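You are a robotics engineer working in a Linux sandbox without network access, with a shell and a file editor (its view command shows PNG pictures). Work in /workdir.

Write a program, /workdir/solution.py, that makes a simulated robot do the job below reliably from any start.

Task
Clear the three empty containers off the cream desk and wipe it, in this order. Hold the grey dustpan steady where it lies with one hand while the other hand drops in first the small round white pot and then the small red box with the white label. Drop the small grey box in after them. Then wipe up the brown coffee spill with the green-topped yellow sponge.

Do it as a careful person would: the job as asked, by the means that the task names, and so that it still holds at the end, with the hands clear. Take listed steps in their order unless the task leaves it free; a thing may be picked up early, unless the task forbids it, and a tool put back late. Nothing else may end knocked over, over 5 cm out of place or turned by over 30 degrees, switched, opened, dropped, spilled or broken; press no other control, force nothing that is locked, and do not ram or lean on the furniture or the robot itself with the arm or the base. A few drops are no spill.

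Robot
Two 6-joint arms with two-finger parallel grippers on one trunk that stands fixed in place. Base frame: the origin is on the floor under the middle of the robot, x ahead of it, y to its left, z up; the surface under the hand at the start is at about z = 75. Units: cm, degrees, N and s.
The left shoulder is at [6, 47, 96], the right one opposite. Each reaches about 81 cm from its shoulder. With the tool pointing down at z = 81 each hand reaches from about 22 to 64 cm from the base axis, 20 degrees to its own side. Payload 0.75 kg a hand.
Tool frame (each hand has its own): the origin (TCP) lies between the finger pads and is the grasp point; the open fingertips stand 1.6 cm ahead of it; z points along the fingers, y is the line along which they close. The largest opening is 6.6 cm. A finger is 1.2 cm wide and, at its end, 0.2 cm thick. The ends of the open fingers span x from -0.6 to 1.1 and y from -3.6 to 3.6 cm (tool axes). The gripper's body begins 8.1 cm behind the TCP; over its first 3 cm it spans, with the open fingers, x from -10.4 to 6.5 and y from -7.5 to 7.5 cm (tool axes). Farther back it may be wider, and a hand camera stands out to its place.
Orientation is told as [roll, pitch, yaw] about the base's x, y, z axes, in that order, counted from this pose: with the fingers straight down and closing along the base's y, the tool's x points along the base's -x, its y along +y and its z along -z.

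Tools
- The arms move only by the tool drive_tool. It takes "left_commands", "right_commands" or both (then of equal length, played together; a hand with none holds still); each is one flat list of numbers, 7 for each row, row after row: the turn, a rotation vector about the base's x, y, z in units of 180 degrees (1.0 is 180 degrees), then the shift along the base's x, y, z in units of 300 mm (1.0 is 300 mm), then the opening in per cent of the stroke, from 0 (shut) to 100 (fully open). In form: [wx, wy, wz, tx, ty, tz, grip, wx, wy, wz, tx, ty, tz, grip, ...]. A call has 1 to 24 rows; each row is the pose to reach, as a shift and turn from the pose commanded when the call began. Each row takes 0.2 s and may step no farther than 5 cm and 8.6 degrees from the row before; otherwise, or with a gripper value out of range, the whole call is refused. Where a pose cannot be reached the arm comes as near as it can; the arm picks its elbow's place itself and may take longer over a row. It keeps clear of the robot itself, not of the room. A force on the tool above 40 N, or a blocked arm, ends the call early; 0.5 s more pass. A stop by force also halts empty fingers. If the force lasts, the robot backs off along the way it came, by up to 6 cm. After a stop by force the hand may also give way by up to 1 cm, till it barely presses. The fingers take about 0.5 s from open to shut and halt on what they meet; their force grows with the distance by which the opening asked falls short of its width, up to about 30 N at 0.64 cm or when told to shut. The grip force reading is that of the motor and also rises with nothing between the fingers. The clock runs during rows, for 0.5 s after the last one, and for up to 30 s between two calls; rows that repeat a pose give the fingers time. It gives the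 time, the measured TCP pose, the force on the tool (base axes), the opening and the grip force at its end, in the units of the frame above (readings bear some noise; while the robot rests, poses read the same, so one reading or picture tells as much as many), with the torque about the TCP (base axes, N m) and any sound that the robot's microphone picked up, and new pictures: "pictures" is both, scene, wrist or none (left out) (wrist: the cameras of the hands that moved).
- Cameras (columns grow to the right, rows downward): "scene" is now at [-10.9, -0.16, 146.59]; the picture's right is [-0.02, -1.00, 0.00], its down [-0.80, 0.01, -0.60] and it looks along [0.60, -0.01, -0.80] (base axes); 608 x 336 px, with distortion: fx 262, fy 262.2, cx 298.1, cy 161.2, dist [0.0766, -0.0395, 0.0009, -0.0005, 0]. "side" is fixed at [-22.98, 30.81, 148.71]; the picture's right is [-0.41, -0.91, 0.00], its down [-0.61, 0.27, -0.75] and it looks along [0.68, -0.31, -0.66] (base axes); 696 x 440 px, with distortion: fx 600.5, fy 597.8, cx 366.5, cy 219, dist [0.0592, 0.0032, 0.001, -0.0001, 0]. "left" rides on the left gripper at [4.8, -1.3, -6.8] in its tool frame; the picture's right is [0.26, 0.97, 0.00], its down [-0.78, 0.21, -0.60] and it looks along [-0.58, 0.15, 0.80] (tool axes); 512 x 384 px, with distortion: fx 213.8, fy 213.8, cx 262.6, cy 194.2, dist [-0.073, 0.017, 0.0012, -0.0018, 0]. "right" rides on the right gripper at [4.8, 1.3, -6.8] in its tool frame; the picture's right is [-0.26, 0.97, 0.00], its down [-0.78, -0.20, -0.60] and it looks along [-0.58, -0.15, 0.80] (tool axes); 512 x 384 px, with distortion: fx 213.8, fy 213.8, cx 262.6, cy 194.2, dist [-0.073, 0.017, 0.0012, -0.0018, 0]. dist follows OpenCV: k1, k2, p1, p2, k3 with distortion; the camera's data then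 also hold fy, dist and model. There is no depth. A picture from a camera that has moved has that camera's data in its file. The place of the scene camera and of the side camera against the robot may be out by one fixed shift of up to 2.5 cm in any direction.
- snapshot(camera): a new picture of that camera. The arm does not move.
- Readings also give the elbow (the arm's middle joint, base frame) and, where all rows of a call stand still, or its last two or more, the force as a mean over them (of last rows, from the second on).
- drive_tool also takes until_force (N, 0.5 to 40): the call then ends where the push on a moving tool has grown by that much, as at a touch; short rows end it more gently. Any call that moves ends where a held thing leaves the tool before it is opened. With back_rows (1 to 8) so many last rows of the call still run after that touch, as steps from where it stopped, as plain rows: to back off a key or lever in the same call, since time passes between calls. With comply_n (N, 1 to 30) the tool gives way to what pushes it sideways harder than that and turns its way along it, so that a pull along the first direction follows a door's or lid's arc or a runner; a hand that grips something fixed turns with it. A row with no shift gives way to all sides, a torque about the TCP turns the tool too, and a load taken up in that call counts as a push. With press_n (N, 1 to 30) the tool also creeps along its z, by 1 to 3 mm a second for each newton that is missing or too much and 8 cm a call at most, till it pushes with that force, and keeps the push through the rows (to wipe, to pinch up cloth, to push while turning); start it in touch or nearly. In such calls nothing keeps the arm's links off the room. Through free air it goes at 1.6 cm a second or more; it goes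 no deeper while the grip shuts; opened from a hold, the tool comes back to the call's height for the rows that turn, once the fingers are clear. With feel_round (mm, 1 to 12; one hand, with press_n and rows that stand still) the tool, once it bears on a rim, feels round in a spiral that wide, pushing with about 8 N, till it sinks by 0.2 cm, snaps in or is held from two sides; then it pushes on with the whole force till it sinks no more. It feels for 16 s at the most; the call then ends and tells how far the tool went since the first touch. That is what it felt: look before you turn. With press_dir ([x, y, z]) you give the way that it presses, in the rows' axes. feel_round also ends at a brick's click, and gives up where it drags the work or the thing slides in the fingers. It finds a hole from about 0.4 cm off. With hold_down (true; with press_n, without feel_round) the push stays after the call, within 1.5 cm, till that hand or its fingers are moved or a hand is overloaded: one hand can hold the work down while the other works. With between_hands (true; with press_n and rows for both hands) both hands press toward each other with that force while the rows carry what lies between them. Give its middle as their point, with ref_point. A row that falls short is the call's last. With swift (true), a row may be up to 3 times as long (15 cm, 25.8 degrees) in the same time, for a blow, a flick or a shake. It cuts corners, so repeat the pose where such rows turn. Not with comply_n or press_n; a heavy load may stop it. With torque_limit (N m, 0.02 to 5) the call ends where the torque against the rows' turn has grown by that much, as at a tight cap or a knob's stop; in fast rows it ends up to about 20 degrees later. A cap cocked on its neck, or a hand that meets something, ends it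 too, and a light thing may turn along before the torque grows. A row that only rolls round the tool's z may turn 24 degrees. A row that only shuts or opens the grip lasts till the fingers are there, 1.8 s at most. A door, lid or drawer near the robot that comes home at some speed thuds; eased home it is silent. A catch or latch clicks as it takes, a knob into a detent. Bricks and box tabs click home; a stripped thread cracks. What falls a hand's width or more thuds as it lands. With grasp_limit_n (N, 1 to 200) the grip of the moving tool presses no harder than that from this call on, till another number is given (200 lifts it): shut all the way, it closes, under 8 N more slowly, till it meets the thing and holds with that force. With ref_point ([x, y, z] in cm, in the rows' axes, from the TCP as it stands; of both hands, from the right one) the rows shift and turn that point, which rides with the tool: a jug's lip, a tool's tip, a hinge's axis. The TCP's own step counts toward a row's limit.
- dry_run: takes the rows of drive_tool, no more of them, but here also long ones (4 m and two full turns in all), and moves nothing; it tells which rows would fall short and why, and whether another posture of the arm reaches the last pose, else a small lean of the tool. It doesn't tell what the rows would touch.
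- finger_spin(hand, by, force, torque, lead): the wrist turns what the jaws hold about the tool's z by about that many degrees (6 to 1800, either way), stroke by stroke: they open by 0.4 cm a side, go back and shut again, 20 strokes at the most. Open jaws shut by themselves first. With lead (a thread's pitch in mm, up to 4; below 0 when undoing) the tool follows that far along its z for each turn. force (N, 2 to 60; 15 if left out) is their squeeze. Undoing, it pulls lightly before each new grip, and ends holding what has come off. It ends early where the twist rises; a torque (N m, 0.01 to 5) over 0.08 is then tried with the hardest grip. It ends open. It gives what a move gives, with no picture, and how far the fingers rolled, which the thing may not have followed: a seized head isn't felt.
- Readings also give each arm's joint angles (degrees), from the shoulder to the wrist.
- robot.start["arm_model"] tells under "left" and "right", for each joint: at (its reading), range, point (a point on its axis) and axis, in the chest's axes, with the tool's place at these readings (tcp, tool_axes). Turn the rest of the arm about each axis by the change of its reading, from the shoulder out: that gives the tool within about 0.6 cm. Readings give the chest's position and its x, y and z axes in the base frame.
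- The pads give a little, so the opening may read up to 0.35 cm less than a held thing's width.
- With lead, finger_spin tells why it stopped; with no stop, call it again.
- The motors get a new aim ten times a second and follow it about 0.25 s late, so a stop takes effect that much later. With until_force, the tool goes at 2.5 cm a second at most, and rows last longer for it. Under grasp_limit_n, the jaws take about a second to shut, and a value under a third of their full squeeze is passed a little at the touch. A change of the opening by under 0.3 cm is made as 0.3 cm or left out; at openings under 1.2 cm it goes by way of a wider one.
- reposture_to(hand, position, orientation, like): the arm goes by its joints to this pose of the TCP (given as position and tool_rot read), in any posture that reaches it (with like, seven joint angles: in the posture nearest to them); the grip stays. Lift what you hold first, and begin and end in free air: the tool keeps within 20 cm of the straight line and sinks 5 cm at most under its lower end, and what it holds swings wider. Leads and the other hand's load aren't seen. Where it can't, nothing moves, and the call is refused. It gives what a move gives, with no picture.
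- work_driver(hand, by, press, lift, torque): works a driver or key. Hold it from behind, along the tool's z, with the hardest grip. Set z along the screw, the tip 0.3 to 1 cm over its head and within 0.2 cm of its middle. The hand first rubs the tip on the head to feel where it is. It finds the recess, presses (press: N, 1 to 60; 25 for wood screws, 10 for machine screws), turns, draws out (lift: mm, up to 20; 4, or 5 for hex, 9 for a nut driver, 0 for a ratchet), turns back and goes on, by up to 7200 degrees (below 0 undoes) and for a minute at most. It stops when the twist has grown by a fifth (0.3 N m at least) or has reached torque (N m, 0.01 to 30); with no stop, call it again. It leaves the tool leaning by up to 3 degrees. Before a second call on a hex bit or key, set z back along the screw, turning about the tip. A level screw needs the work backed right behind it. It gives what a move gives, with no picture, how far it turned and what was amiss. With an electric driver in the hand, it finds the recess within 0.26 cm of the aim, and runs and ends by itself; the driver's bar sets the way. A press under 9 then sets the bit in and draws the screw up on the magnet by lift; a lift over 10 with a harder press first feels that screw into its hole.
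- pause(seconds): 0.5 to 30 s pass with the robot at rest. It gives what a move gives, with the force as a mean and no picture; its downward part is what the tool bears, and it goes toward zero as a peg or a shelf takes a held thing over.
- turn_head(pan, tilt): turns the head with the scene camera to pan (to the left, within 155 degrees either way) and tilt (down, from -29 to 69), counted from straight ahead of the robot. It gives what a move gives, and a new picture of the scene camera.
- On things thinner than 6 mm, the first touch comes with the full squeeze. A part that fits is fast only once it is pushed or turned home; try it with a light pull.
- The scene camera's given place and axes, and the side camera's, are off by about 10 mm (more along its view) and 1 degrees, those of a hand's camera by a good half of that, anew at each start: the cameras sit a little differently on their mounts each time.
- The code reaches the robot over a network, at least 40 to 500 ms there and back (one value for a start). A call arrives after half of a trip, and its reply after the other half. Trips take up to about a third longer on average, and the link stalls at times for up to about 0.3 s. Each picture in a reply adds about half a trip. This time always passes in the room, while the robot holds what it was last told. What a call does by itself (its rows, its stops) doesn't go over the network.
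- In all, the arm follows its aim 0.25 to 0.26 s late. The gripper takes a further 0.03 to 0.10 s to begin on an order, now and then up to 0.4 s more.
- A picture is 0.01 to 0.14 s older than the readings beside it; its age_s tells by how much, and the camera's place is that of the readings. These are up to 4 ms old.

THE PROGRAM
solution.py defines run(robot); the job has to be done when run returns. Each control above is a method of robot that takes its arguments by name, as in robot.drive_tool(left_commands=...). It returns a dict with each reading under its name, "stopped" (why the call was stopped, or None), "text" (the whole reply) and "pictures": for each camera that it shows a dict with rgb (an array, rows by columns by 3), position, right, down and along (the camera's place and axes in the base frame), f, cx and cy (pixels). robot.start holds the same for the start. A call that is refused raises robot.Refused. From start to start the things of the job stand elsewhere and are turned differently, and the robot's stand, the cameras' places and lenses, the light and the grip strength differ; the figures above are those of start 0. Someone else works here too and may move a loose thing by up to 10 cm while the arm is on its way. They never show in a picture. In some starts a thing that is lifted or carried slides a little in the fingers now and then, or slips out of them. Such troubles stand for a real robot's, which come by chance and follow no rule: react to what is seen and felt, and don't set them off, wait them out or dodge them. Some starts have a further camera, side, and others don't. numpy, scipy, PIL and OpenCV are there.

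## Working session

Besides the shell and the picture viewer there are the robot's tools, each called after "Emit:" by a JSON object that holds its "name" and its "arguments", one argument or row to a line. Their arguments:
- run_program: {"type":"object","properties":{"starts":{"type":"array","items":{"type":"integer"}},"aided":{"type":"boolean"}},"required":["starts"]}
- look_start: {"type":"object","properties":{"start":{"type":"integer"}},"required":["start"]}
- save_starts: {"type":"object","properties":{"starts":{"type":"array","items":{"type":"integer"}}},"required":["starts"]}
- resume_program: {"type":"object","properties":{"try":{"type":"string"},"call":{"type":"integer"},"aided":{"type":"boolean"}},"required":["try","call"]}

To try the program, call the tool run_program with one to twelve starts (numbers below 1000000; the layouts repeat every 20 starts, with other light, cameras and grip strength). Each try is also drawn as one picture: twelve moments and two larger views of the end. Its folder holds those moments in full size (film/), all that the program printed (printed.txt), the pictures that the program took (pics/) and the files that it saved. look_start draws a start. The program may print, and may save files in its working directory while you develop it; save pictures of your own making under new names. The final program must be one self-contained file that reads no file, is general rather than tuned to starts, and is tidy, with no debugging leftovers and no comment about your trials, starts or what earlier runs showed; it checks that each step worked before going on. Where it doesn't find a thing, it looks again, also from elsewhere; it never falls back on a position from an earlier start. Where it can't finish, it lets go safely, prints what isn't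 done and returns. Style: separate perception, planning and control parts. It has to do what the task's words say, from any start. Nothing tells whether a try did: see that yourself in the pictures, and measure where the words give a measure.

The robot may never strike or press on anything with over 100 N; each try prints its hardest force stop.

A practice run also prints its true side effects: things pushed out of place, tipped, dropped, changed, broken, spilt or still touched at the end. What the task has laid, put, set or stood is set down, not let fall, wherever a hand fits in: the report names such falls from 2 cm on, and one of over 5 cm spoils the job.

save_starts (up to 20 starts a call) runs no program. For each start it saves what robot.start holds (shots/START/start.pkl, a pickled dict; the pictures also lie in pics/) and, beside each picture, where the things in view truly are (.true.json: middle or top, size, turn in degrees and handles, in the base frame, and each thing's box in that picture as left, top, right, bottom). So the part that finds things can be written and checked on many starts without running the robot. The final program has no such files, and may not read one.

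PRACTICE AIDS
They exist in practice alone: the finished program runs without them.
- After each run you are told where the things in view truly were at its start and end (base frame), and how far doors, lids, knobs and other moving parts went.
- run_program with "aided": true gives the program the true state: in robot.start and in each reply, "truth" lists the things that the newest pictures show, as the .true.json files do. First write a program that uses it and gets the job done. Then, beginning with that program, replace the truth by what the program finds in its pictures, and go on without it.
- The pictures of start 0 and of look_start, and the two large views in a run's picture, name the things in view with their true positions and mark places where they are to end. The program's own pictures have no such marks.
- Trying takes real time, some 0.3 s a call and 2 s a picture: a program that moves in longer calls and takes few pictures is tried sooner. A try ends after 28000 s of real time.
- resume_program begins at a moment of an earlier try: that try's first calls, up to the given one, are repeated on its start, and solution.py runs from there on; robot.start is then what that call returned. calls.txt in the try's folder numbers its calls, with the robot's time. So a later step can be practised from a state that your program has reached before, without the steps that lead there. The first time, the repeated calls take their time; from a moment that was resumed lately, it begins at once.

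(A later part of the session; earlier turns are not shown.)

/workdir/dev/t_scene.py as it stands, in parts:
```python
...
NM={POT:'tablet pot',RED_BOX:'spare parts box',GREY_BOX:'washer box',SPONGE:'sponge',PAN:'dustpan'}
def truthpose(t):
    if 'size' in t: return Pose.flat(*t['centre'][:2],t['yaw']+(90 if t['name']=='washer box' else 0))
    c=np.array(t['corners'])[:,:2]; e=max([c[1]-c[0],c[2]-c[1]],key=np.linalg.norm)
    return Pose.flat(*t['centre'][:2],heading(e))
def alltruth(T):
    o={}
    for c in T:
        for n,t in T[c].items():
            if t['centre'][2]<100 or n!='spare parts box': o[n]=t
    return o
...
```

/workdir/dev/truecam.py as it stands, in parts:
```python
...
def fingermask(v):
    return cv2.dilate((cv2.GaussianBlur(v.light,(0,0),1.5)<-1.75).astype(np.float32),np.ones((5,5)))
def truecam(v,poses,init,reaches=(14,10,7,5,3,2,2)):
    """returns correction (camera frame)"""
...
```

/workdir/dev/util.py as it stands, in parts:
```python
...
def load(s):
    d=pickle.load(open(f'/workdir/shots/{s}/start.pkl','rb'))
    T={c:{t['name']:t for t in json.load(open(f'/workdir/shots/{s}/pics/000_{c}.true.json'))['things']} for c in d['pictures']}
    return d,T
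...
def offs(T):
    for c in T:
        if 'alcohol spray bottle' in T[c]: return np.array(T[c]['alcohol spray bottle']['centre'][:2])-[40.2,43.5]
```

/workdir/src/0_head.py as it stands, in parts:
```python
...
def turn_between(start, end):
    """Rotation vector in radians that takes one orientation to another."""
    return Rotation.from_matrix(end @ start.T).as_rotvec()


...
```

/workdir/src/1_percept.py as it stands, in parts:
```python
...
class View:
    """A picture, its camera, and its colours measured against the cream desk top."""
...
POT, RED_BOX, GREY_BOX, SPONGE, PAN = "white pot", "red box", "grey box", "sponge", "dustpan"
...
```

```bash
cd /workdir; cat dev/util.py; echo -----; cat dev/t_scene.py; echo -----; cat dev/fing.py; echo -----; cat dev/fingfit.py; echo ----; cat dev/truecam.py; echo ----; cat dev/e4.py
```

```text
import pickle,json,glob,os
import numpy as np, cv2
from scipy.spatial.transform import Rotation as Rot
def camR(p): return np.array([p['right'],p['down'],p['along']],float)
def K(p): return np.array([[p['f'],0,p['cx']],[0,p.get('fy',p['f']),p['cy']],[0,0,1.]])
def proj(p,X,R=None,C=None):
    R=camR(p) if R is None else R; C=np.array(p['position']) if C is None else C
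    Xc=(np.atleast_2d(X)-C)@R.T
    return cv2.projectPoints(Xc,np.zeros(3),np.zeros(3),K(p),np.array(p['dist'],float))[0][:,0]
def corners(t):
    if 'corners' in t and 'size' not in t:
        c=np.array(t['corners'])[:,:2]
        return np.array([[*q,z] for q in c for z in (75,t['top_z'])])
    s=np.array(t['size'])/2; R=Rot.from_euler('z',t['yaw'],degrees=True).as_matrix()
    return np.array([np.array(t['centre'])+R@(s*[a,b,c]) for a in(-1,1) for b in(-1,1) for c in(-1,1)])
def load(s):
    d=pickle.load(open(f'/workdir/shots/{s}/start.pkl','rb'))
    T={c:{t['name']:t for t in json.load(open(f'/workdir/shots/{s}/pics/000_{c}.true.json'))['things']} for c in d['pictures']}
    return d,T
from scipy.optimize import least_squares
def refine(p,T,trans=True):
    """camera corrected from the true boxes' middles"""
    X=[];U=[]
    for n,t in T.items():
        if 'box' not in t or t['centre'][2]>100 or n not in('tablet pot','spare parts box','washer box','sponge','short stack pump power switch','short stack detector power switch','degasser power switch'): continue
        b=t['box']
        if b[0]<2 or b[1]<2 or b[2]>p['rgb'].shape[1]-2 or b[3]>p['rgb'].shape[0]-2: continue
        X.append(t['centre']);U.append([(b[0]+b[2])/2-.5,(b[1]+b[3])/2-.5])
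    X=np.array(X);U=np.array(U);R0=camR(p);C0=np.array(p['position'])
    def f(v):
        return np.r_[(proj(p,X,R0@Rot.from_rotvec(v[:3]).as_matrix().T,C0+v[3:])-U).ravel(),v[:3]/0.017*0.7,v[3:]/1.5*0.7]
    v=least_squares(f,np.zeros(6),loss='soft_l1').x
    q=dict(p); R=R0@Rot.from_rotvec(v[:3]).as_matrix().T
    q['right'],q['down'],q['along']=R; q['position']=C0+v[3:]
    return q,v
def ortho(p,z,x0,x1,y0,y1,s=8,grid=10,off=(0,0)):
    xs=np.arange(x1,x0,-1/s);ys=np.arange(y1,y0,-1/s)
    X,Y=np.meshgrid(xs,ys,indexing='ij')
    uv=proj(p,np.c_[X.ravel()+off[0],Y.ravel()+off[1],np.full(X.size,z)]).reshape(*X.shape,2).astype(np.float32)
    im=cv2.remap(p['rgb'][:,:,::-1].copy(),uv[...,0],uv[...,1],cv2.INTER_CUBIC)
    if grid:
        for x in range(int(np.ceil(x0/grid))*grid,int(x1)+1,grid):
            r=int((x1-x)*s); im[min(r,len(im)-1),::3]=(255,255,0); cv2.putText(im,str(x),(2,r-2),0,.4,(255,255,0),1)
        for y in range(int(np.ceil(y0/grid))*grid,int(y1)+1,grid):
            c=int((y1-y)*s); im[::3,min(c,im.shape[1]-1)]=(255,255,0); cv2.putText(im,str(y),(c+2,12),0,.4,(255,255,0),1)
    return im
def offs(T):
    for c in T:
        if 'alcohol spray bottle' in T[c]: return np.array(T[c]['alcohol spray bottle']['centre'][:2])-[40.2,43.5]
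-----
import sys,time; sys.path.insert(0,'/workdir/dev')
from util import *
exec(open('/workdir/src/0_head.py').read()+open('/workdir/src/1_percept.py').read())
NM={POT:'tablet pot',RED_BOX:'spare parts box',GREY_BOX:'washer box',SPONGE:'sponge',PAN:'dustpan'}
def truthpose(t):
    if 'size' in t: return Pose.flat(*t['centre'][:2],t['yaw']+(90 if t['name']=='washer box' else 0))
    c=np.array(t['corners'])[:,:2]; e=max([c[1]-c[0],c[2]-c[1]],key=np.linalg.norm)
    return Pose.flat(*t['centre'][:2],heading(e))
def alltruth(T):
    o={}
    for c in T:
        for n,t in T[c].items():
            if t['centre'][2]<100 or n!='spare parts box': o[n]=t
    return o
def draw(im,s,f=1,col=(255,0,255)):
    for u in outline(s.view,s.shape,s.pose)[1]:
        if abs(u).max()<3000: cv2.circle(im,(int((u[0]+.5)*f),int((u[1]+.5)*f)),1 if f>1 else 0,col,-1)
if __name__=='__main__':
  ids=sorted(int(x) for x in os.listdir('shots')); cam=sys.argv[1]
  for s in ids:
    d,T=load(s); A=alltruth(T); o=offs(T)
    if cam not in d['pictures']: continue
    p=refine(d['pictures'][cam],T[cam])[0] if cam in('scene','side') else d['pictures'][cam]
    v=View(p); line=f'{s:3d}'; t0=time.time()
    for n in (PAN,RED_BOX,SPONGE,GREY_BOX,POT):
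        f=find_pan(v,(25,-35),(55,5)) if n==PAN else find_small(v,n,SHAPES[n][:1],o+[25,-5],o+[68,35])
        if f is None: line+=f' | {n[:5]} none'+' '*22; continue
        for part in f.shape.parts: v.hide(f.pose.outward(part))
        if NM[n] not in A: line+=' | ?'; continue
        t=truthpose(A[NM[n]]); e=f.pose.p-t.p
        line+=f' | {n[:5]} {e[0]:5.1f} {e[1]:5.1f} {wrap(f.pose.yaw-t.yaw,f.shape.period or 1e-9):4.0f} s{f.score:.2f} c{getattr(f,"match",f.coverage):.1f}'
    print(line,round(time.time()-t0,1))
-----
from util import *
from scipy.ndimage import map_coordinates
def tipcorners(rgb,guess,flip):
    """guess: list of (A, dirA, B, dirB) in px. returns lines"""
    g=cv2.GaussianBlur(rgb.astype(np.float32).mean(2),(0,0),0.7)
    out=[]
    for A,dA,B,dB in guess:
        A=np.array(A,float);B=np.array(B,float);dA=np.array(dA,float);dB=np.array(dB,float);dA/=np.linalg.norm(dA);dB/=np.linalg.norm(dB)
        inside=(A+B)/2+15*(dA+dB)
        def segs(A,B,dA,dB):
            S=[]
            for P,Q in((A+4*dA,A+34*dA),(A+.2*(B-A),A+.8*(B-A)),(B+4*dB,B+34*dB)):
                pts=P+np.linspace(0,1,14)[:,None]*(Q-P); t=(Q-P)/np.linalg.norm(Q-P); n=np.array([t[1],-t[0]])
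                if n@(P-((A+B)/2+10*(dA+dB)))<0: n=-n
                S.append((pts,n))
            return S
        S=segs(A,B,dA,dB); sh=np.stack(np.meshgrid(np.arange(-45,46),np.arange(-45,46)),-1).reshape(-1,2)
        smp=lambda q:map_coordinates(g,[q[...,1],q[...,0]],order=1,mode='nearest')
        sc=sum((np.log(smp(pts+sh[:,None]+2.5*n)+5)-np.log(smp(pts+sh[:,None]-2.5*n)+5)).clip(-1,.8).mean(1) for pts,n in S)
        k=sc.argmax(); A=A+sh[k];B=B+sh[k]
        for w in(5,3,2.5):
            Ls=[]
            for pts,n in segs(A,B,dA,dB):
                o=np.arange(-w,w+.01,.25); pr=smp(pts[:,None]+o[:,None]*n); dd=np.gradient(pr,axis=1).clip(0)**2
                e=pts+((dd*o).sum(1)/(dd.sum(1)+1e-9))[:,None]*n
                l=cv2.fitLine(e.astype(np.float32),cv2.DIST_HUBER,0,.01,.01).ravel(); Ls.append((l[2:],l[:2]))
            X=lambda a,b:a[0]+a[1]*np.linalg.solve(np.c_[a[1],-b[1]],b[0]-a[0])[0]
            A=X(Ls[0],Ls[1]);B=X(Ls[2],Ls[1]); dA=Ls[0][1]*np.sign(Ls[0][1]@dA); dB=Ls[2][1]*np.sign(Ls[2][1]@dB)
        out.append((A,dA,B,dB,sc[k]))
    return out
GL=[((186,138),(-1,.08),(185,157),(-.5,.87)),((338,173),(.83,.56),(330,189),(.23,.97))]
GR=[((525-a[0],a[1]),(-b[0],b[1]),(525-c[0],c[1]),(-d[0],d[1])) for a,b,c,d in GL[::-1]]
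-----
import sys; sys.path.insert(0,'dev')
from fing import *
ids=sorted(int(x) for x in os.listdir('shots'))
obs=[]
for s in ids:
    d,T=load(s)
    for h,G in(('left',GL),('right',GR)):
        p=d['pictures'][h]
        try: o=tipcorners(p['rgb'],G,0)
        except Exception as e: continue
        if min(x[4] for x in o)>2.1: obs.append((s,h,p,o))
print(len(obs))
L=pickle.load(open('runs/002_start0/log.pkl','rb'))
for i,(tag,r) in enumerate(L):
    if (tag=='grip' and 6>r['left_opening']>1) or i in(10,18,20):
        p=r['pictures']['left']; sh=(6.61-r['left_opening'])/2*22
        G=[((a[0]+25+sg*sh,a[1]-10+sg*sh*.23),b,(c[0]+25+sg*sh,c[1]-10+sg*sh*.23),d) for (a,b,c,d),sg in zip(GL,(1,-1))]
        o=tipcorners(p['rgb'],G,0); print(r['left_opening'],[(x[0].round(1),x[2].round(1),round(x[4],1)) for x in o])
        obs.append(('m',r['left_opening'],p,o))
MR={'left':np.array([[0.256,0.967,0],[-0.776,0.206,-0.597],[-0.577,0.153,0.802]]),'right':np.array([[-0.256,0.967,0],[-0.776,-0.205,-0.597],[-0.577,-0.153,0.802]])}
MC={'left':np.array([4.76,-1.28,-6.78]),'right':np.array([4.76,1.3,-6.79])}
n=sum(o[0]!='m' for o in obs)+1
def res(v,pr=False):
    out=[];A=v[:3];B=v[3:6];dA=np.array([v[6],v[7],-1]);dB=np.array([v[8],v[9],-1]);T=v[10:].reshape(-1,6)
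    for j,(s,h,p,o) in enumerate(obs):
        op=6.61
        if s=='m': op=h;h='left';j=n-1
        R=MR[h]@Rot.from_rotvec(T[j,3:]).as_matrix();C=MC[h]+T[j,:3]
        for sg,(a,da,b,db,sc) in zip((-1,1),o):
            if sc<2.1: continue
            m=np.array([1,sg,1]);sh=np.array([0,(op-6.61)/2,0])
            q=proj(p,np.array([A,A+dA*.8,B,B+dB*.8])*m+sh*m,R,C)
            cr=lambda u,w:u[0]*w[1]-u[1]*w[0]
            out+=[*(q[0]-a),*(q[2]-b)]
            if op>4: out+=[cr(q[1]-a,da),cr(q[3]-b,db)]
    return np.r_[out,(T[:,:3]/.5*.5).ravel(),(T[:,3:]/.009*.5).ravel(),(A[2]-B[2])*20]
r=least_squares(res,np.r_[.5,3.5,1.6,-.5,3.3,1.6,.3,.2,-.3,0,np.zeros(6*n)],loss='soft_l1',f_scale=.7)
print(r.x[:10].round(2),np.median(abs(r.fun)),np.percentile(abs(r.fun),95)); T=r.x[10:].reshape(-1,6); print(T.mean(0).round(3),T.std(0).round(3),T[-1].round(3))
----
import sys; sys.path.insert(0,'/workdir/dev')
from t_scene import *
def fingermask(v):
    return cv2.dilate((cv2.GaussianBlur(v.light,(0,0),1.5)<-1.75).astype(np.float32),np.ones((5,5)))
def truecam(v,poses,init,reaches=(14,10,7,5,3,2,2)):
    """returns correction (camera frame)"""
    c=np.array(init,float)
    for reach in reaches:
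        v.camera=v.told@Pose.small(c); E=[]
        for n,ps in poses.items():
            sh=SHAPES[n][0]
            if v.camera.inward(ps.p)[2]<3: continue
            try: pts,px,nr=outline(v,sh,ps,200 if n==PAN else 80)
            except Exception: continue
            off,st=edge_offsets(v.relative@np.array(sh.contrast,np.float32),px,nr,reach)
            fd=px+off[:,None]*nr; W=ps.outward(pts)
            ok=v.shows(px)&v.shows(fd+2*nr)&v.shows(fd-2*nr)&(v.camera.inward(W)[:,2]>3)
            if ok.sum()<10: continue
            w=ramp(st/np.percentile(st[ok],70),.1,.6)*(0.5 if n in(PAN,POT) else 1)
            E.append((W[ok],nr[ok],fd[ok],w[ok],n))
        if not E: return None
        W,nr,fd,w=[np.concatenate([e[i] for e in E]) for i in range(4)]
        f=lambda c:np.r_[((v.project(W,v.told@Pose.small(c))-fd)*nr).sum(1)*np.sqrt(w),(c-init)/[1,1,1,.05,.05,.05]*2]
        r=least_squares(f,c,loss='cauchy',f_scale=max(reach*.3,.8)); c=r.x
    v.camera=v.told@Pose.small(c)
    cov=np.linalg.inv(r.jac.T@r.jac)
    return c,np.median(abs(r.fun)),[e[4][:4] for e in E],np.sqrt(np.diag(cov))
if __name__=='__main__':
    L=pickle.load(open('runs/002_start0/log.pkl','rb')); d,T=load(0); A=alltruth(T)
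    poses={n:truthpose(A[NM[n]]) for n in NM}
    init=np.array([-.9,.4,.2,0,-.02,0]); ims=[]
    for i,(tag,r) in enumerate(L):
        if 'left' in r['pictures'] and r['left_opening']>6:
            v=View(r['pictures']['left']); v.hidden=fingermask(v)
            o=truecam(v,poses,init)
            if o is None: continue
            c,m,ns,sd=o
            tool=Pose(np.array(r['left_position']),turn('xyz',r['left_tool_rot'])@FINGERS_DOWN)
            mount=tool.inverse()@v.told; mt=Pose(mount.p+[-.617,-.956,-.02],mount.R)
            tt=v.camera@mt.inverse()
            print(i,'cam',c[:3].round(2),np.degrees(c[3:]).round(1),'sd',sd[:3].max().round(2),np.degrees(sd[3:]).max().round(1),'res %.2f'%m,'| tool base',(tt.p-tool.p).round(2),np.degrees(turn_between(tool.R,tt.R)).round(1),len(ns),np.round(r['left_joint angles'])[[0,1,3,4,5,6]])
            im=r['pictures']['left']['rgb'][:,:,::-1].copy()
            for n in poses:
                if v.camera.inward(poses[n].p)[2]>3: draw(im,Sighting(n,SHAPES[n][0],poses[n],v),1.01)
            ims.append(im[:260])
    cv2.imwrite('view/a.png',np.vstack([np.hstack([ims[j] for j in k]) for k in((2,4,5),(8,10,12))]))
----
def spongepose(r):
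    t=truth(r,'sponge'); c=np.array(t['corners'])[:,:2]; e=max([c[1]-c[0],c[2]-c[1]],key=np.linalg.norm)
    return np.array(t['centre']),wrap(heading(e),180)
def run(robot):
    x=X(robot)
    try:
        x.cmdto('right',Pose(np.array([30,-30,108.]),tool_axes(30)))
        x.cmdto('left',Pose(np.array([44,22,100.]),tool_axes(0)))
        Ei=E0.inverse()
        T=lambda p,R:Pose(np.array(p,float),R)@Ei
        def to(g,tag='to',**kw):
            a=x.read('left')
            x.cmdto('left',Pose(x.cmd['left'].p+g.p-a.p,turn_by(turn_between(a.R,g.R))@x.cmd['left'].R),step=1,**kw); x.show('left',g,tag)
        def down(c,R,zs):
            for z in zs: to(T([c[0],c[1],z],R),'down')
        for side,off,dz in ((1,0.45,0.3),(-1,-0.45,-.3),(1,-.45,-.3),(-1,.45,.3),(1,0,0)):
            r=x.snap('side','pre'); c,yaw=spongepose(r); print('sponge',c,yaw,'side',side,'off',off,dz)
            if c[2]>77: return
            left=turn('z',yaw)[:,1]
            def P(out,z,lean):
                R=tool_axes(yaw,0,-side*lean); tip=np.r_[c[:2],z+dz]+side*left*(3.2+out+off)
                return T(tip-R@[0.25,side*3.3,1.6],R)
            x.go('left',P(.7,83,15),n=0,grip=100)
            for out,z,lean in ((.7,81,15),(.7,79.5,15),(.7,78.3,15),(.7,77.3,15),(.1,77.3,15),(-.4,77.3,15),(-.6,77.3,12),(-.8,77.3,9),(-1,77.3,6),(-1.15,77.2,3),(-1.25,77,0),(-1.25,76.3-dz,0)):
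                to(P(out,z,lean),f'{out} {z} {lean}')
                if lean==9: r=x.snap('left','mid')
            r=x.snap('left','down'); print(truth(r,'sponge'))
            x.by('left',[0,0,0],grip=55,hold=3); r=x.snap('left','grip'); print(truth(r,'sponge'))
            x.by('left',[0,0,6],step=1.5); r=x.snap('side','lift'); print(truth(r,'sponge'))
            R=tool_axes(7)
            if off:
                down([49.3,27],R,(81,79.5,78.5,77.9)); x.by('left',[0,0,0],grip=100,hold=3);x.by('left',[0,0,8],step=1.5)
        def arc(a,z,rad=36.9,yaw=-33):
            return T([6+rad*np.cos(np.radians(a)),47+rad*np.sin(np.radians(a)),z],tool_axes(yaw+a+33))
        x.go('left',arc(-45,84),n=0)
        for z in (81,79.5,78.5,77.9,77.5): to(arc(-45,z))
        x.snap('side','wipe')
        for seq in ((-39,-33,-27),(-33,-39,-45),(-39,-33,-27),(-33,-39,-45)):
            for a in seq: to(arc(a,77.5))
            r=x.snap('side','wipe'); print(truth(r,'sponge'))
        x.by('left',[0,0,8],step=1.5); x.go('left',T([49.3,27,84],tool_axes(7)),n=0); x.snap('side','end'); x.snap('left','end')
        down([49.3,27],R,(81,79.5,78.5,77.9)); x.by('left',[0,0,0],grip=100,hold=3);x.by('left',[0,0,12],step=1.5); x.snap('side','end'); x.snap('left','end')
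    finally:
        x.save()
```

View /workdir/start0/pics/000_side.png

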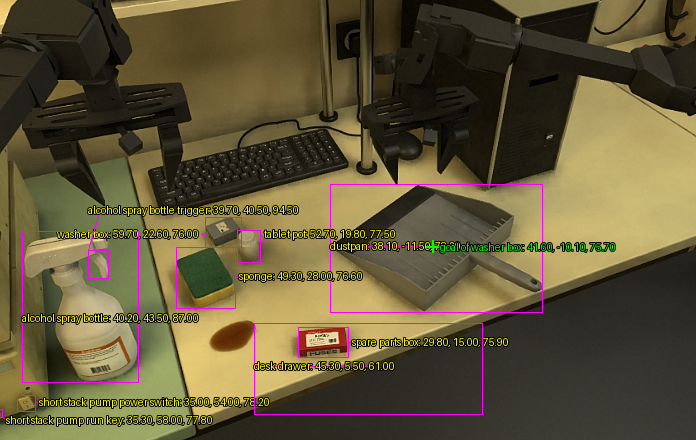

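View /workdir/start0/pics/000_scene.png

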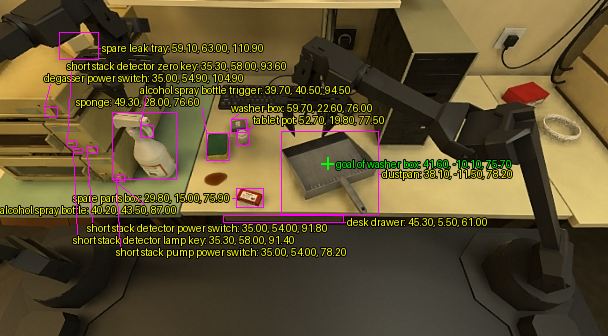

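```bash
cd /workdir; cat > dev/lay.py <<'E'
import sys; sys.path.insert(0,'/workdir/dev')
from t_scene import *
for s in sorted(int(x) for x in os.listdir('shots')):
    d,T=load(s); A=alltruth(T); o=offs(T)
    l=f'{s:2d} o{np.round(o).astype(int)} side{int("side" in d["pictures"])}'
    for n in (PAN,POT,RED_BOX,GREY_BOX,SPONGE):
        if NM[n] in A:
            t=truthpose(A[NM[n]]); l+=f' |{n[:3]} {t.p[0]:.0f},{t.p[1]:.0f},{t.yaw:.0f}'
    print(l,'L',np.round(d['left_position']).astype(int),'R',np.round(d['right_position']).astype(int))
d,T=load(0); print(d['arm_model']['left']); print([k for k in d])
E
python dev/lay.py
```

```text
 0 o[0 0] side1 |dus 38,-12,22 |whi 53,20,110 |red 30,15,-107 |gre 60,23,-80 |spo 49,28,-173 L [ 35  34 108] R [ 35  -2 100]
 1 o[ 5 -5] side1 |dus 34,-20,47 |whi 58,11,70 |red 33,11,-99 |gre 66,14,54 |spo 55,20,157 L [ 37  20 102] R [ 28  -9 106]
 3 o[ 0 -5] side1 |dus 37,-6,176 |whi 55,12,-176 |red 28,16,-88 |gre 65,21,-79 |spo 54,21,-163 L [ 35  24 107] R [ 35  -3 100]
 4 o[ -5 -10] side1 |dus 35,-14,-11 |whi 48,8,-10 |gre 59,2,108 |spo 44,21,-157 L [ 37  19 100] R [ 27 -10 106]
 5 o[ -5 -10] side1 |dus 37,-17,169 |whi 41,11,-72 |red 23,8,103 |gre 52,3,-16 |spo 51,13,-106 L [ 32  15 102] R [ 28  -7 106]
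 6 o[  0 -10] side1 |dus 40,-16,-12 |whi 42,9,-20 |red 34,6,23 |gre 62,4,-74 |spo 51,20,147 L [ 40  23 102] R [ 34 -10 104]
 7 o[ -5 -10] side1 |dus 40,-16,-8 |whi 46,8,93 |gre 52,6,-99 |spo 50,21,96 L [ 26  12 107] R [ 32 -14 100]
 8 o[ -5 -15] side1 |dus 38,-22,-86 |whi 46,4,-131 |gre 60,-4,177 |spo 47,14,124 L [ 34  10 105] R [ 37 -19 100]
 9 o[ -5 -10] side1 |dus 38,-14,-161 |whi 37,9,169 |gre 59,10,-123 |spo 49,16,158 L [ 31  16 106] R [ 34 -10 100]
10 o[  0 -10] side1 |dus 37,-22,-10 |whi 53,6,-151 |red 36,2,4 |gre 45,5,-148 |spo 56,16,127 L [ 37  19 100] R [ 33 -13 104]
11 o[ 0 -5] side1 |dus 44,-14,169 |whi 46,8,-32 |red 38,11,-128 |gre 62,24,-166 |spo 52,26,-119 L [ 34  24 104] R [ 35  -7 103]
12 o[  0 -10] side1 |dus 41,-16,179 |whi 53,1,170 |red 44,7,-93 |gre 64,12,109 |spo 53,20,-101 L [ 27  11 108] R [ 34 -10 103]
13 o[ -5 -10] side1 |dus 34,-17,-27 |whi 50,7,109 |gre 57,10,-159 |spo 45,16,96 L [ 32  15 105] R [ 33 -12 100]
14 o[  0 -10] side1 |dus 37,-21,9 |whi 48,6,-146 |red 37,0,-84 |gre 63,18,140 |spo 50,16,108 L [ 36  22 103] R [ 33 -12 103]
15 o[ 5 -5] side1 |dus 44,-12,157 |whi 56,13,-120 |red 33,14,-11 |gre 67,19,-122 |spo 59,24,-101 L [ 36  21 105] R [ 34  -9 104]
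16 o[0 0] side1 |dus 42,-12,7 |whi 50,13,-137 |red 32,16,115 |gre 65,15,-118 |spo 52,28,-135 L [ 32  26 111] R [ 35  -8 100]
17 o[  0 -10] side1 |dus 42,-17,-155 |whi 46,8,-80 |red 31,7,-56 |gre 62,7,73 |spo 49,20,94 L [ 32  16 104] R [ 34 -11 100]
18 o[0 0] side1 |dus 37,-7,5 |whi 52,15,-28 |red 37,15,-15 |gre 61,18,24 |spo 47,28,-93 L [ 38  30 104] R [ 29  -2 106]
19 o[  0 -10] side1 |dus 37,-20,-8 |whi 43,3,33 |red 30,6,22 |gre 58,-0,136 |spo 56,18,118 L [ 33  14 106] R [ 32 -16 109]
{'at': [24.85, -6.94, 0.0, 93.74, -0.07, 93.71, 24.75], 'range': [[-175.0, 175.0], [-104.0, 70.0], [0.0, 0.0], [2.0, 178.0], [-175.0, 175.0], [-105.0, 126.0], [-175.0, 175.0]], 'point': [[6.0, 47.0, -4.8], [6.0, 47.0, 0.0], [6.0, 47.0, 0.0], [8.08, 46.04, 30.5], [26.2, 37.65, 31.62], [35.26, 33.45, 32.17], [35.18, 33.5, 21.7]], 'axis': [[0.0, 0.0, -1.0], [0.4202, 0.9074, 0.0], [0.0, 0.0, 0.0], [0.4202, 0.9074, 0.0], [-0.906, 0.4195, -0.0558], [0.4201, 0.9075, 0.0011], [0.0076, -0.0048, 1.0]], 'slides': [False, False, False, False, False, False, False], 'tcp': [35.11, 33.55, 12.2], 'tool_axes': [[-1.0, 0.0007, 0.0068], [0.0008, 1.0, 0.0048], [-0.0068, 0.0048, -1.0]]}
['stopped', 'text', 't', 'left_position', 'left_tool_rot', 'left_force', 'left_torque', 'left_opening', 'left_grip_force', 'left_joint angles', 'left_elbow', 'right_position', 'right_tool_rot', 'right_force', 'right_torque', 'right_opening', 'right_grip_force', 'right_joint angles', 'right_elbow', 'chest position', 'chest axes', 'head pan, tilt', 'pictures', 'arm_model']
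```

Emit:
{"name": "save_starts", "arguments": {
  "starts": [2,22]
}}

```text
start 2: the simulator could not run this start; take another
start 22: the simulator could not run this start; take another
```

```bash
cd /workdir; df -h . | tail -1; sed -i "s/T={c:{t\['name'\]:t for t in json.load(open(f'\/workdir\/shots\/{s}\/pics\/000_{c}.true.json'))\['things'\]}/T={c:{t['name']:t for t in json.load(open(f'\/workdir\/shots\/{s}\/pics\/000_{c}.true.json'))['things'] if not(t['name']=='spare parts box' and t['centre'][2]>100)}/" dev/util.py; python dev/lay.py | head -19 | cut -c1-110 | sed -n '4p;7,9p;13p'; python - <<'E'
import sys; sys.path.insert(0,'dev')
from util import *
a=[load(s)[0]['pictures'][h]['rgb'][:,:,::-1] for s,h in((0,'left'),(0,'right'),(12,'left'),(15,'right'))]
cv2.imwrite('view/a.png',np.vstack([np.hstack(a[:2]),np.hstack(a[2:])]))
E
```

```text
/dev/vda        252G  1.6G   80G   2% /
 4 o[ -5 -10] side1 |dus 35,-14,-11 |whi 48,8,-10 |red 38,8,4 |gre 59,2,108 |spo 44,21,-157 L [ 37  19 100] R 
 7 o[ -5 -10] side1 |dus 40,-16,-8 |whi 46,8,93 |red 34,4,-112 |gre 52,6,-99 |spo 50,21,96 L [ 26  12 107] R [
 8 o[ -5 -15] side1 |dus 38,-22,-86 |whi 46,4,-131 |red 27,2,-138 |gre 60,-4,177 |spo 47,14,124 L [ 34  10 105
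 9 o[ -5 -10] side1 |dus 38,-14,-161 |whi 37,9,169 |red 24,9,-157 |gre 59,10,-123 |spo 49,16,158 L [ 31  16 10
13 o[ -5 -10] side1 |dus 34,-17,-27 |whi 50,7,109 |red 32,7,47 |gre 57,10,-159 |spo 45,16,96 L [ 32  15 105] R
```

View /workdir/view/a.png

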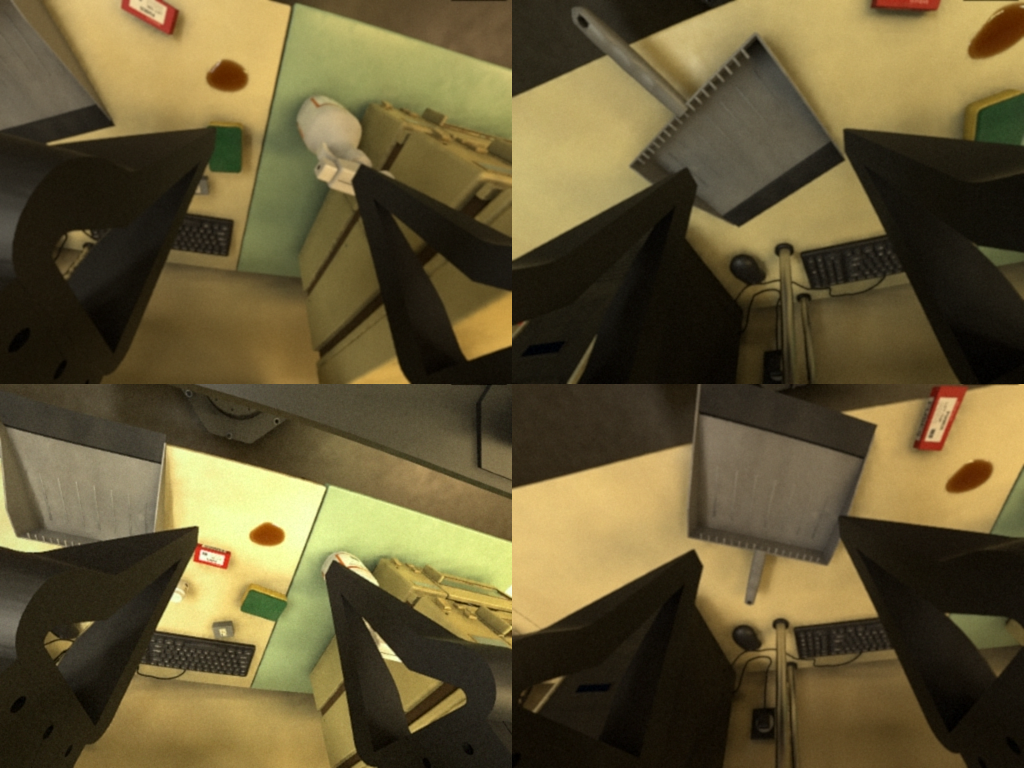

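```bash
cd /workdir; python dev/truecam.py | cut -c1-190; cat > dev/t_err.py <<'E'
import sys; sys.path.insert(0,'/workdir/dev')
from truecam import *
for s in sorted(int(x) for x in os.listdir('shots')):
    d,T=load(s); A=alltruth(T); poses={n:truthpose(A[NM[n]]) for n in NM if NM[n] in A}
    for h in('left','right'):
        p=d['pictures'][h]; v=View(p); v.hidden=fingermask(v)
        X=[];U=[]
        o=truecam(v,poses,np.zeros(6),(30,22,14,10,7,5,3,2,2))
        if o is None: continue
        c,m,ns,sd=o
        print(s,h,c[:3].round(1),np.degrees(turn_between(v.told.R,v.camera.R)).round(1),'res %.2f'%m,len(ns),'sd',np.degrees(sd[3:]).max().round(1),end=' | ' if h=='left' else '\n')
E
python dev/t_err.py
```

```text
0 cam [-0.61  0.47  0.14] [-0.1 -2.5  2.6] sd 0.27 0.4 res 0.41 | tool base [0.14 0.18 0.15] [-0.4 -0.2 -3.6] 5 [25. -7. 94. -0. 94. 25.]
2 cam [-0.32  0.62  0.34] [ 0.2 -2.8  2.3] sd 0.25 0.4 res 0.38 | tool base [0.28 0.46 0.05] [-0.9 -0.  -3.6] 4 [39. 21. 66. -0. 94. 39.]
4 cam [-0.44  0.62  0.16] [ 0.2 -2.8  2.4] sd 0.19 0.3 res 0.38 | tool base [0.2  0.32 0.19] [-0.8 -0.1 -3.6] 4 [39. 28. 70.  0. 82. 39.]
6 cam [-0.23  0.11  0.19] [-0.7 -2.9  2.3] sd 0.14 0.3 res 0.32 | tool base [ 0.21  0.39 -0.06] [-1.2 -0.1 -3.6] 4 [39. 28. 69.  0. 83. -6.]
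8 cam [-0.55  0.37 -0.12] [-0.4 -2.5  2.4] sd 0.12 0.2 res 0.34 | tool base [0.17 0.07 0.32] [-0.6  0.5 -3.4] 5 [ 39.  28.  69.  -0.  83. -51.]
10 cam [-0.69  0.13  0.08] [-0.7 -2.1  2.3] sd 0.14 0.3 res 0.34 | tool base [-0.05  0.12  0.  ] [ 0.6 -1.3 -2.9] 4 [41. 12. 97. -7. 46. 15.]
12 cam [-0.59  0.85  0.2 ] [ 0.7 -2.5  2.6] sd 0.3 0.5 res 0.45 | tool base [0.19 0.41 0.27] [-0.8  0.1 -3.6] 3 [39. 28. 69. -0. 83. 70.]
14 cam [ 0.3  -0.64 -0.43] [-2.8 -4.8  1.8] sd 0.11 0.3 res 0.38 | tool base [-0.53  0.86  0.14] [-3.5 -2.  -4.3] 4 [30. 40. 60.  0. 80.  0.]
16 cam [ 0.04  0.01 -0.49] [-1.7 -5.1  1.4] sd 0.12 0.4 res 0.47 | tool base [-0.27  0.49  0.47] [-3.6 -0.8 -4.2] 3 [30. 45. 63.  0. 72.  0.]
18 cam [-0.99  0.53 -0.11] [ 0.2 -1.6  2.7] sd 0.29 1.1 res 0.26 | tool base [-0.1  -0.08  0.38] [ 1.3 -0.2 -2.8] 1 [25. 41. 69. -2. 50.  6.]
20 cam [-0.66  0.26 -0.26] [-0.8 -2.6  1.9] sd 0.24 1.1 res 0.19 | tool base [-0.28 -0.04  0.32] [ 0.6 -1.  -3.2] 1 [ 29.  47.  67. -16.  52.  48.]
22 cam [-0.94 -1.29  0.41] [-5.1 -1.8  4.4] sd 0.11 0.4 res 0.47 | tool base [-0.41 -0.29 -0.66] [ 2.9 -4.3 -4.6] 3 [24. 30. 85.  0. 65. 30.]
24 cam [-0.78 -0.36  0.45] [-3.  -2.1  3.5] sd 0.08 0.4 res 0.50 | tool base [ 0.04  0.03 -0.34] [ 1.5 -2.6 -4.1] 3 [24. 35. 88. -0. 57. 31.]
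26 cam [-0.4   0.45  0.07] [-0.4 -3.   2.4] sd 0.09 0.2 res 0.26 | tool base [0.25 0.17 0.21] [-1.1  0.1 -3.7] 5 [40. 24. 91. -0. 65.  0.]
28 cam [-0.8   0.58 -0.27] [-0.  -2.3  2.2] sd 0.06 0.1 res 0.37 | tool base [-0.03 -0.02  0.54] [-0.4  0.3 -3.2] 5 [ 53.  17. 106.   0.  56.  -7.]
30 cam [-0.79  0.53 -0.34] [ 0.  -2.1  2.4] sd 0.05 0.2 res 0.36 | tool base [-0.    0.07  0.56] [ 0.1  0.3 -3.2] 2 [ 53.  25. 108.  -0.  46. -54.]
32 cam [-0.62  0.68 -0.21] [ 0.1 -2.6  2.1] sd 0.11 0.2 res 0.27 | tool base [0.14 0.05 0.53] [-0.7  0.5 -3.2] 3 [51. 22. 88.  0. 71. 12.]
34 cam [-0.62  0.07 -0.1 ] [-1.1 -2.6  3. ] sd 0.24 0.4 res 0.13 | tool base [-0.11  0.22  0.11] [ 0.  -1.8 -3.7] 1 [56. 40. 57. -2. 62.  7.]
36 cam [-0.9   0.04  0.09] [-1.2 -2.3  3.5] sd 0.36 0.8 res 0.12 | tool base [-0.13 -0.06  0.02] [ 0.6 -2.7 -3.4] 1 [58. 49. 57. -3. 44.  5.]
74 cam [-0.25  0.49  0.2 ] [-0.  -2.9  2.3] sd 0.14 0.3 res 0.35 | tool base [0.32 0.36 0.11] [-0.8  0.2 -3.6] 4 [46. 28. 70. -0. 81. 16.]
0 left [-0.5  0.3  0.2] [-0.5 -0.4 -3.6] res 0.38 5 sd 0.4 | 0 right [ 0.8 -0.5  0.4] [ 0.8 -0.6 -1.7] res 0.33 4 sd 0.2
1 left [ 0.3 -0.2 -1. ] [-3.4  1.3  1.7] res 0.27 5 sd 0.2 | 1 right [-8.8  1.2 -0.4] [ 9.9 -4.   1.3] res 0.35 4 sd 0.3
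3 left [ 0.1  0.2 -0.6] [ 0.3  1.1 -0.1] res 0.45 5 sd 0.3 | 3 right [ 0.3 -0.8 -0.4] [-3.1 -2.2 -3.6] res 0.28 3 sd 0.7
4 left [  1.6 -16.6  -4. ] [  6.  -30.3  -2.3] res 0.51 5 sd 0.4 | 4 right [0.4 0.1 0.8] [ 0.5 -0.1 -0.2] res 0.26 5 sd 0.2
5 left [-0.2  0.6  2. ] [-0.8 -0.7 -1. ] res 0.34 4 sd 0.3 | 5 right [ 0.  -0.2  0.2] [ 0.5 -1.   3.2] res 0.30 5 sd 0.3
6 left [0.7 1.2 1.5] [-3.6  1.7  1.7] res 0.42 4 sd 0.5 | 6 right [ 0.1  0.  -0. ] [ 0.3 -1.4 -0.4] res 0.32 5 sd 0.2
7 left [-0.5 -0.1 -1. ] [-0.7 -1.2  0.8] res 0.32 5 sd 0.2 | 7 right [-0.2 -0.3 -0.1] [ 0.5 -0.6  0.2] res 0.21 5 sd 0.2
8 left [0.7 1.2 0.2] [1.1 2.2 2. ] res 0.36 5 sd 0.5 | 8 right [ 0.1  1.4 -1.2] [ 3.9  3.  -1.7] res 0.30 3 sd 0.4
9 left [-0.1  0.5 -0.8] [ 2.2 -0.5 -2.2] res 0.34 5 sd 0.3 | 9 right [ 0.2  0.6 -1.2] [ 4.1  4.7 -2.8] res 0.31 4 sd 0.3
10 left [ 0.4  1.8 -0.5] [-3.2  3.2  0.6] res 0.33 5 sd 0.4 | 10 right [ 0.2 -1.8 -2.1] [-0.8 -2.   0. ] res 0.35 4 sd 0.3
11 left [-1.8  1.1 -0.5] [ 2.7 -0.1  6.1] res 0.36 5 sd 0.3 | 11 right [ 0.2  0.7 -0.3] [ 3.7  0.9 -1.3] res 0.29 4 sd 0.5
12 left [ 0.6  1.  -0.7] [ 0.8  3.9 -0.6] res 0.37 5 sd 0.3 | 12 right [-0.6  0.6  1. ] [ 0.6 -0.   0.8] res 0.25 4 sd 0.4
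13 left [-0.2  0.9  0.3] [ 1.7 -1.5  1.6] res 0.33 5 sd 0.3 | 13 right [0.1 0.6 0.5] [ 1.8  0.9 -6.3] res 0.25 3 sd 0.3
14 left [1.2 0.3 0.1] [-4.8  0.8 -0.1] res 0.33 5 sd 0.4 | 14 right [ 0.5 -0.7  0.2] [-2.1 -3.6 -2.6] res 0.22 4 sd 0.3
15 left [-0.2  0.2 -1. ] [-2.   2.   0.7] res 0.35 5 sd 0.3 | 15 right [ 1.3 -0.1 -0.2] [-1.1 -2.1  4.5] res 0.20 2 sd 0.5
16 left [0.2 0.1 0.6] [ 1.4 -2.1 -0.6] res 0.30 5 sd 0.3 | 16 right [ 0.7 -0.6  0.1] [ 1.1 -0.3 -2.3] res 0.27 4 sd 0.2
17 left [0.2 0.2 0. ] [ 0.7 -0.7 -0.6] res 0.34 5 sd 0.2 | 17 right [ 0.5 -0.  -0.5] [-1.  -1.2  0.9] res 0.27 4 sd 0.3
18 left [ 2.1  1.  -0.7] [-2.1  2.8 -2.2] res 0.37 5 sd 0.4 | 18 right [ 0.  -0.7  1.2] [-0.9 -1.3  1.4] res 0.26 4 sd 0.3
19 left [0.1 1.2 0.9] [2.9 1.8 2.3] res 0.29 5 sd 0.4 | 19 right [ 0.9 -0.5  0.1] [-0.9 -3.7 -0.2] res 0.27 5 sd 0.3
```

```bash
cd /workdir; grep -h -i -B1 -A3 "dry\|robot's body" runs/00*/printed.txt | cut -c1-420 | head -40; ls runs/002_start0 | head; head -5 runs/002_start0/calls.txt; grep -n dry runs/*/calls.txt | head; cat dev/exp_base.py | head -30; nproc
```

```text
{'stopped': None, 'text': 'left hand would fall short: row 1 (row 1: the arm is stretched; short by 24.6 cm and 0.0 degrees; no clear posture reaches the last pose from here)', 'left hand would fall short': 'row 1 (row 1: the arm is stretched; short by 24.6 cm and 0.0 degrees; no clear posture reaches the last pose from here)', 'truth': [{'name': 'dustpan', 'centre': [38.1, -11.5, 78.2], 'size': [34.3, 24.5, 6.4], 'y
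{'stopped': None, 'text': "left hand would fall short: row 1 (row 1: the arm would meet the robot's body; short by 8.8 cm and 0.0 degrees; no clear posture reaches the last pose from here)", 'left hand would fall short': "row 1 (row 1: the arm would meet the robot's body; short by 8.8 cm and 0.0 degrees; no clear posture reaches the last pose from here)", 'truth': [{'name': 'dustpan', 'centre': [38.1, -11.5, 78.2], '
{'stopped': None, 'text': 'left hand would fall short: row 1 (row 1: the arm is stretched; short by 31.8 cm and 0.0 degrees; no clear posture reaches the last pose from here)', 'left hand would fall short': 'row 1 (row 1: the arm is stretched; short by 31.8 cm and 0.0 degrees; no clear posture reaches the last pose from here)', 'truth': [{'name': 'dustpan', 'centre': [38.1, -11.5, 78.2], 'size': [34.3, 24.5, 6.4], 'y
t: 100.9
left_position: [40.21, 11.53, 95.7]
--
left_elbow: [15.0, 36.3, 123.19]
left hand out of reach, approached as far as the arm can: row 9 (row 9: the arm would meet the robot's body; short by 0.2 cm and 0.0 degrees)

{'name': 'sponge', 'centre': [48.9, 28.8, 78.3], 'corners': [[53.8, 29.6, 80.1], [52.3, 32.4, 76.4], [44.1, 27.9, 76.3], [45.6, 25.2, 80.2]], 'top_z': 81.5}
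STOPPED stopped in row 5 (left hand): the force on the tool passed its limit at 46 N (the readings are from after the stop); the commanded pose is now the measured one
calls.txt
film
film.png
log.pkl
pics
printed.txt
solution.py
1 2.8 s drive_tool
2 4.8 s drive_tool
3 6.3 s drive_tool
4 7.3 s drive_tool
5 9.6 s drive_tool
runs/002_start0/calls.txt:75:75 99.6 s dry_run
runs/002_start0/calls.txt:76:76 99.7 s dry_run
runs/002_start0/calls.txt:77:77 99.8 s dry_run
import pickle, time
import numpy as np, cv2
from scipy.spatial.transform import Rotation as Rot
R0=np.diag([-1.,1,-1])
LOG=[]
def Rz(a): return Rot.from_euler('z',a,degrees=True).as_matrix()
def Ry(a): return Rot.from_euler('y',a,degrees=True).as_matrix()
def Rx(a): return Rot.from_euler('x',a,degrees=True).as_matrix()
def ori(yaw,tilt=0,roll=0): return Rz(yaw)@Ry(-tilt)@Rx(roll)@R0
class X:
    def __init__(s,robot):
        s.r=robot; s.last=robot.start; s.grip={'left':100,'right':100}; LOG.append(('start',robot.start))
    def pose(s,h):
        return np.array(s.last[h+'_position']), Rot.from_euler('xyz',s.last[h+'_tool_rot'],degrees=True).as_matrix()@R0
    def rel(s,h,d,w=(0,0,0),grip=None,step=3.0,hold=1,tag='',**kw):
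        d=np.array(d,float);w=np.array(w,float)
        if grip is not None: s.grip[h]=grip
        n=int(min(24-hold,max(1,np.ceil(max(np.linalg.norm(d)/step,np.degrees(np.linalg.norm(w))/7)))))
        rows=[]
        for i in list(range(1,n+1))+[n]*hold:
            rows+=[*(w*i/n/np.pi),*(d*i/n/30),s.grip[h]]
        r=s.r.drive_tool(**{h+'_commands':[float(v) for v in rows]},**kw)
        s.last=r; LOG.append((tag,r))
        if r['stopped']: print('STOPPED',r['stopped'])
        return r
    def go(s,h,p,R,**kw):
        p0,Rc=s.pose(h)
        r=s.rel(h,np.array(p)-p0,Rot.from_matrix(R@Rc.T).as_rotvec(),**kw)
        p1,R1=s.pose(h)
        print('go',h,np.round(p,1),'err',np.round(p1-p,2),np.round(np.degrees(Rot.from_matrix(R1@R.T).as_rotvec()),1),'F',r[h+'_force'],'t',r['t'],r[h+'_joint angles'])
2
```

```bash
cd /workdir; grep -n -B12 -A3 "dry_run" runs/002_start0/solution.py | tail -30; grep -n -B6 "meet the robot's body; short by 0.2" runs/*/printed.txt | cut -c1-250; grep -n "22" dev/e2.py dev/e3.py | cut -c1-220
```

```text
41-        r=x.go('left',[42,18,104],ori(0),pictures='wrist'); print(r['text']); print({k:v for k,v in r.items() if k not in('pictures','text','truth')})
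42-        for p,o in [([44,16,96],(0,0)),([44,16,96],(-45,0)),([44,16,96],(-90,0)),([44,16,96],(-30,25)),([44,16,96],(30,0)),([52,20,90],(-30,0)),([52.7,19.8,84],(-30,0)),
43-                    ([59.7,22.6,86],(-20,20)),([59.7,22.6,81],(10,20)),([49.3,28,86],(7,0)),([49.3,28,81],(7,0)),([40,18,88],(-40,0)),([30,15,86],(-60,0)),([29.8,15,80],(-107,0)),([34,12,92],(-40,0)),([40,-3,92],(-50,20)),([41,-8,86],(-55,30))]:
44-            x.go('left',p,ori(*o),pictures='none')
45-            x.go('left',p,ori(*o),pictures='wrist',tag='look')
46-        x.go('left',[40,12,95],ori(-30),pictures='none')
47-        for d in [.1,.1,.1,.1,.1,.1,.1,.1,-.1,-.1,-.1,-.1,-.1,-.1,-.1,-.1,-.1,-.1]:
48-            r=x.rel('left',[0,d,0],pictures='none'); print(d,r['left_position'],r['left_tool_rot'],r['left_force'])
49-        for d in [.2,.2,.2,.2,.2,.2,-.2,-.2,-.2,-.2,-.2,-.2,-.2,-.2]:
50-            r=x.rel('left',[0,0,d],pictures='none'); print(d,r['left_position'],r['left_tool_rot'],r['left_force'])
51-        for g in [75,50,25,0,100]:
52-            r=x.rel('left',[0,0,0],grip=g,pictures='wrist',tag='grip'); print(g,r['left_opening'],r['left_grip_force'])
53:        r=robot.dry_run(left_commands=[0,0,0,1.2,0,0,100]); print(r)
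54:        r=robot.dry_run(left_commands=[0,0,0,-.9,0,-.55,100]); print(r)
55:        r=robot.dry_run(left_commands=[0,0,0,-.3,-1.4,.3,100]); print(r)
56-        r=robot.turn_head(pan=0,tilt=55); LOG.append(('head',r)); print(r['text'])
57-    finally:
58-        x.save()
runs/004_start0/printed.txt-64-by left goal [45.4 26.7 76.6] err [-11.74  -0.18  -0.04] [ 0.8  2.  -0.7] lag [0. 0. 0.] F [7.9, -4.7, 4.7] op 3.65 0.2 t 59.2
runs/004_start0/printed.txt-65-
runs/004_start0/printed.txt-66-{'name': 'sponge', 'centre': [48.9, 28.8, 78.3], 'corners': [[53.8, 29.6, 80.1], [52.3, 32.4, 76.4], [44.1, 27.9, 76.3], [45.6, 25.2, 80.2]], 'top_z': 81.5}
runs/004_start0/printed.txt-67-by left goal [21.7 26.5 76.6] err [ 1.59  0.03 -0.47] [ 0.1 -0.4 -0. ] lag [ 1.59  0.03 -0.47] F [5.3, -5.4, 0.6] op 3.68 0.0 t 61.8
runs/004_start0/printed.txt-68- 138.3, 0.1, 26.2, 52.1]
runs/004_start0/printed.txt-69-left_elbow: [15.0, 36.3, 123.19]
runs/004_start0/printed.txt:70:left hand out of reach, approached as far as the arm can: row 9 (row 9: the arm would meet the robot's body; short by 0.2 cm and 0.0 degrees)
dev/e3.py:8:        x.cmdto('left',Pose(np.array([44,22,100.]),tool_axes(0)))
```

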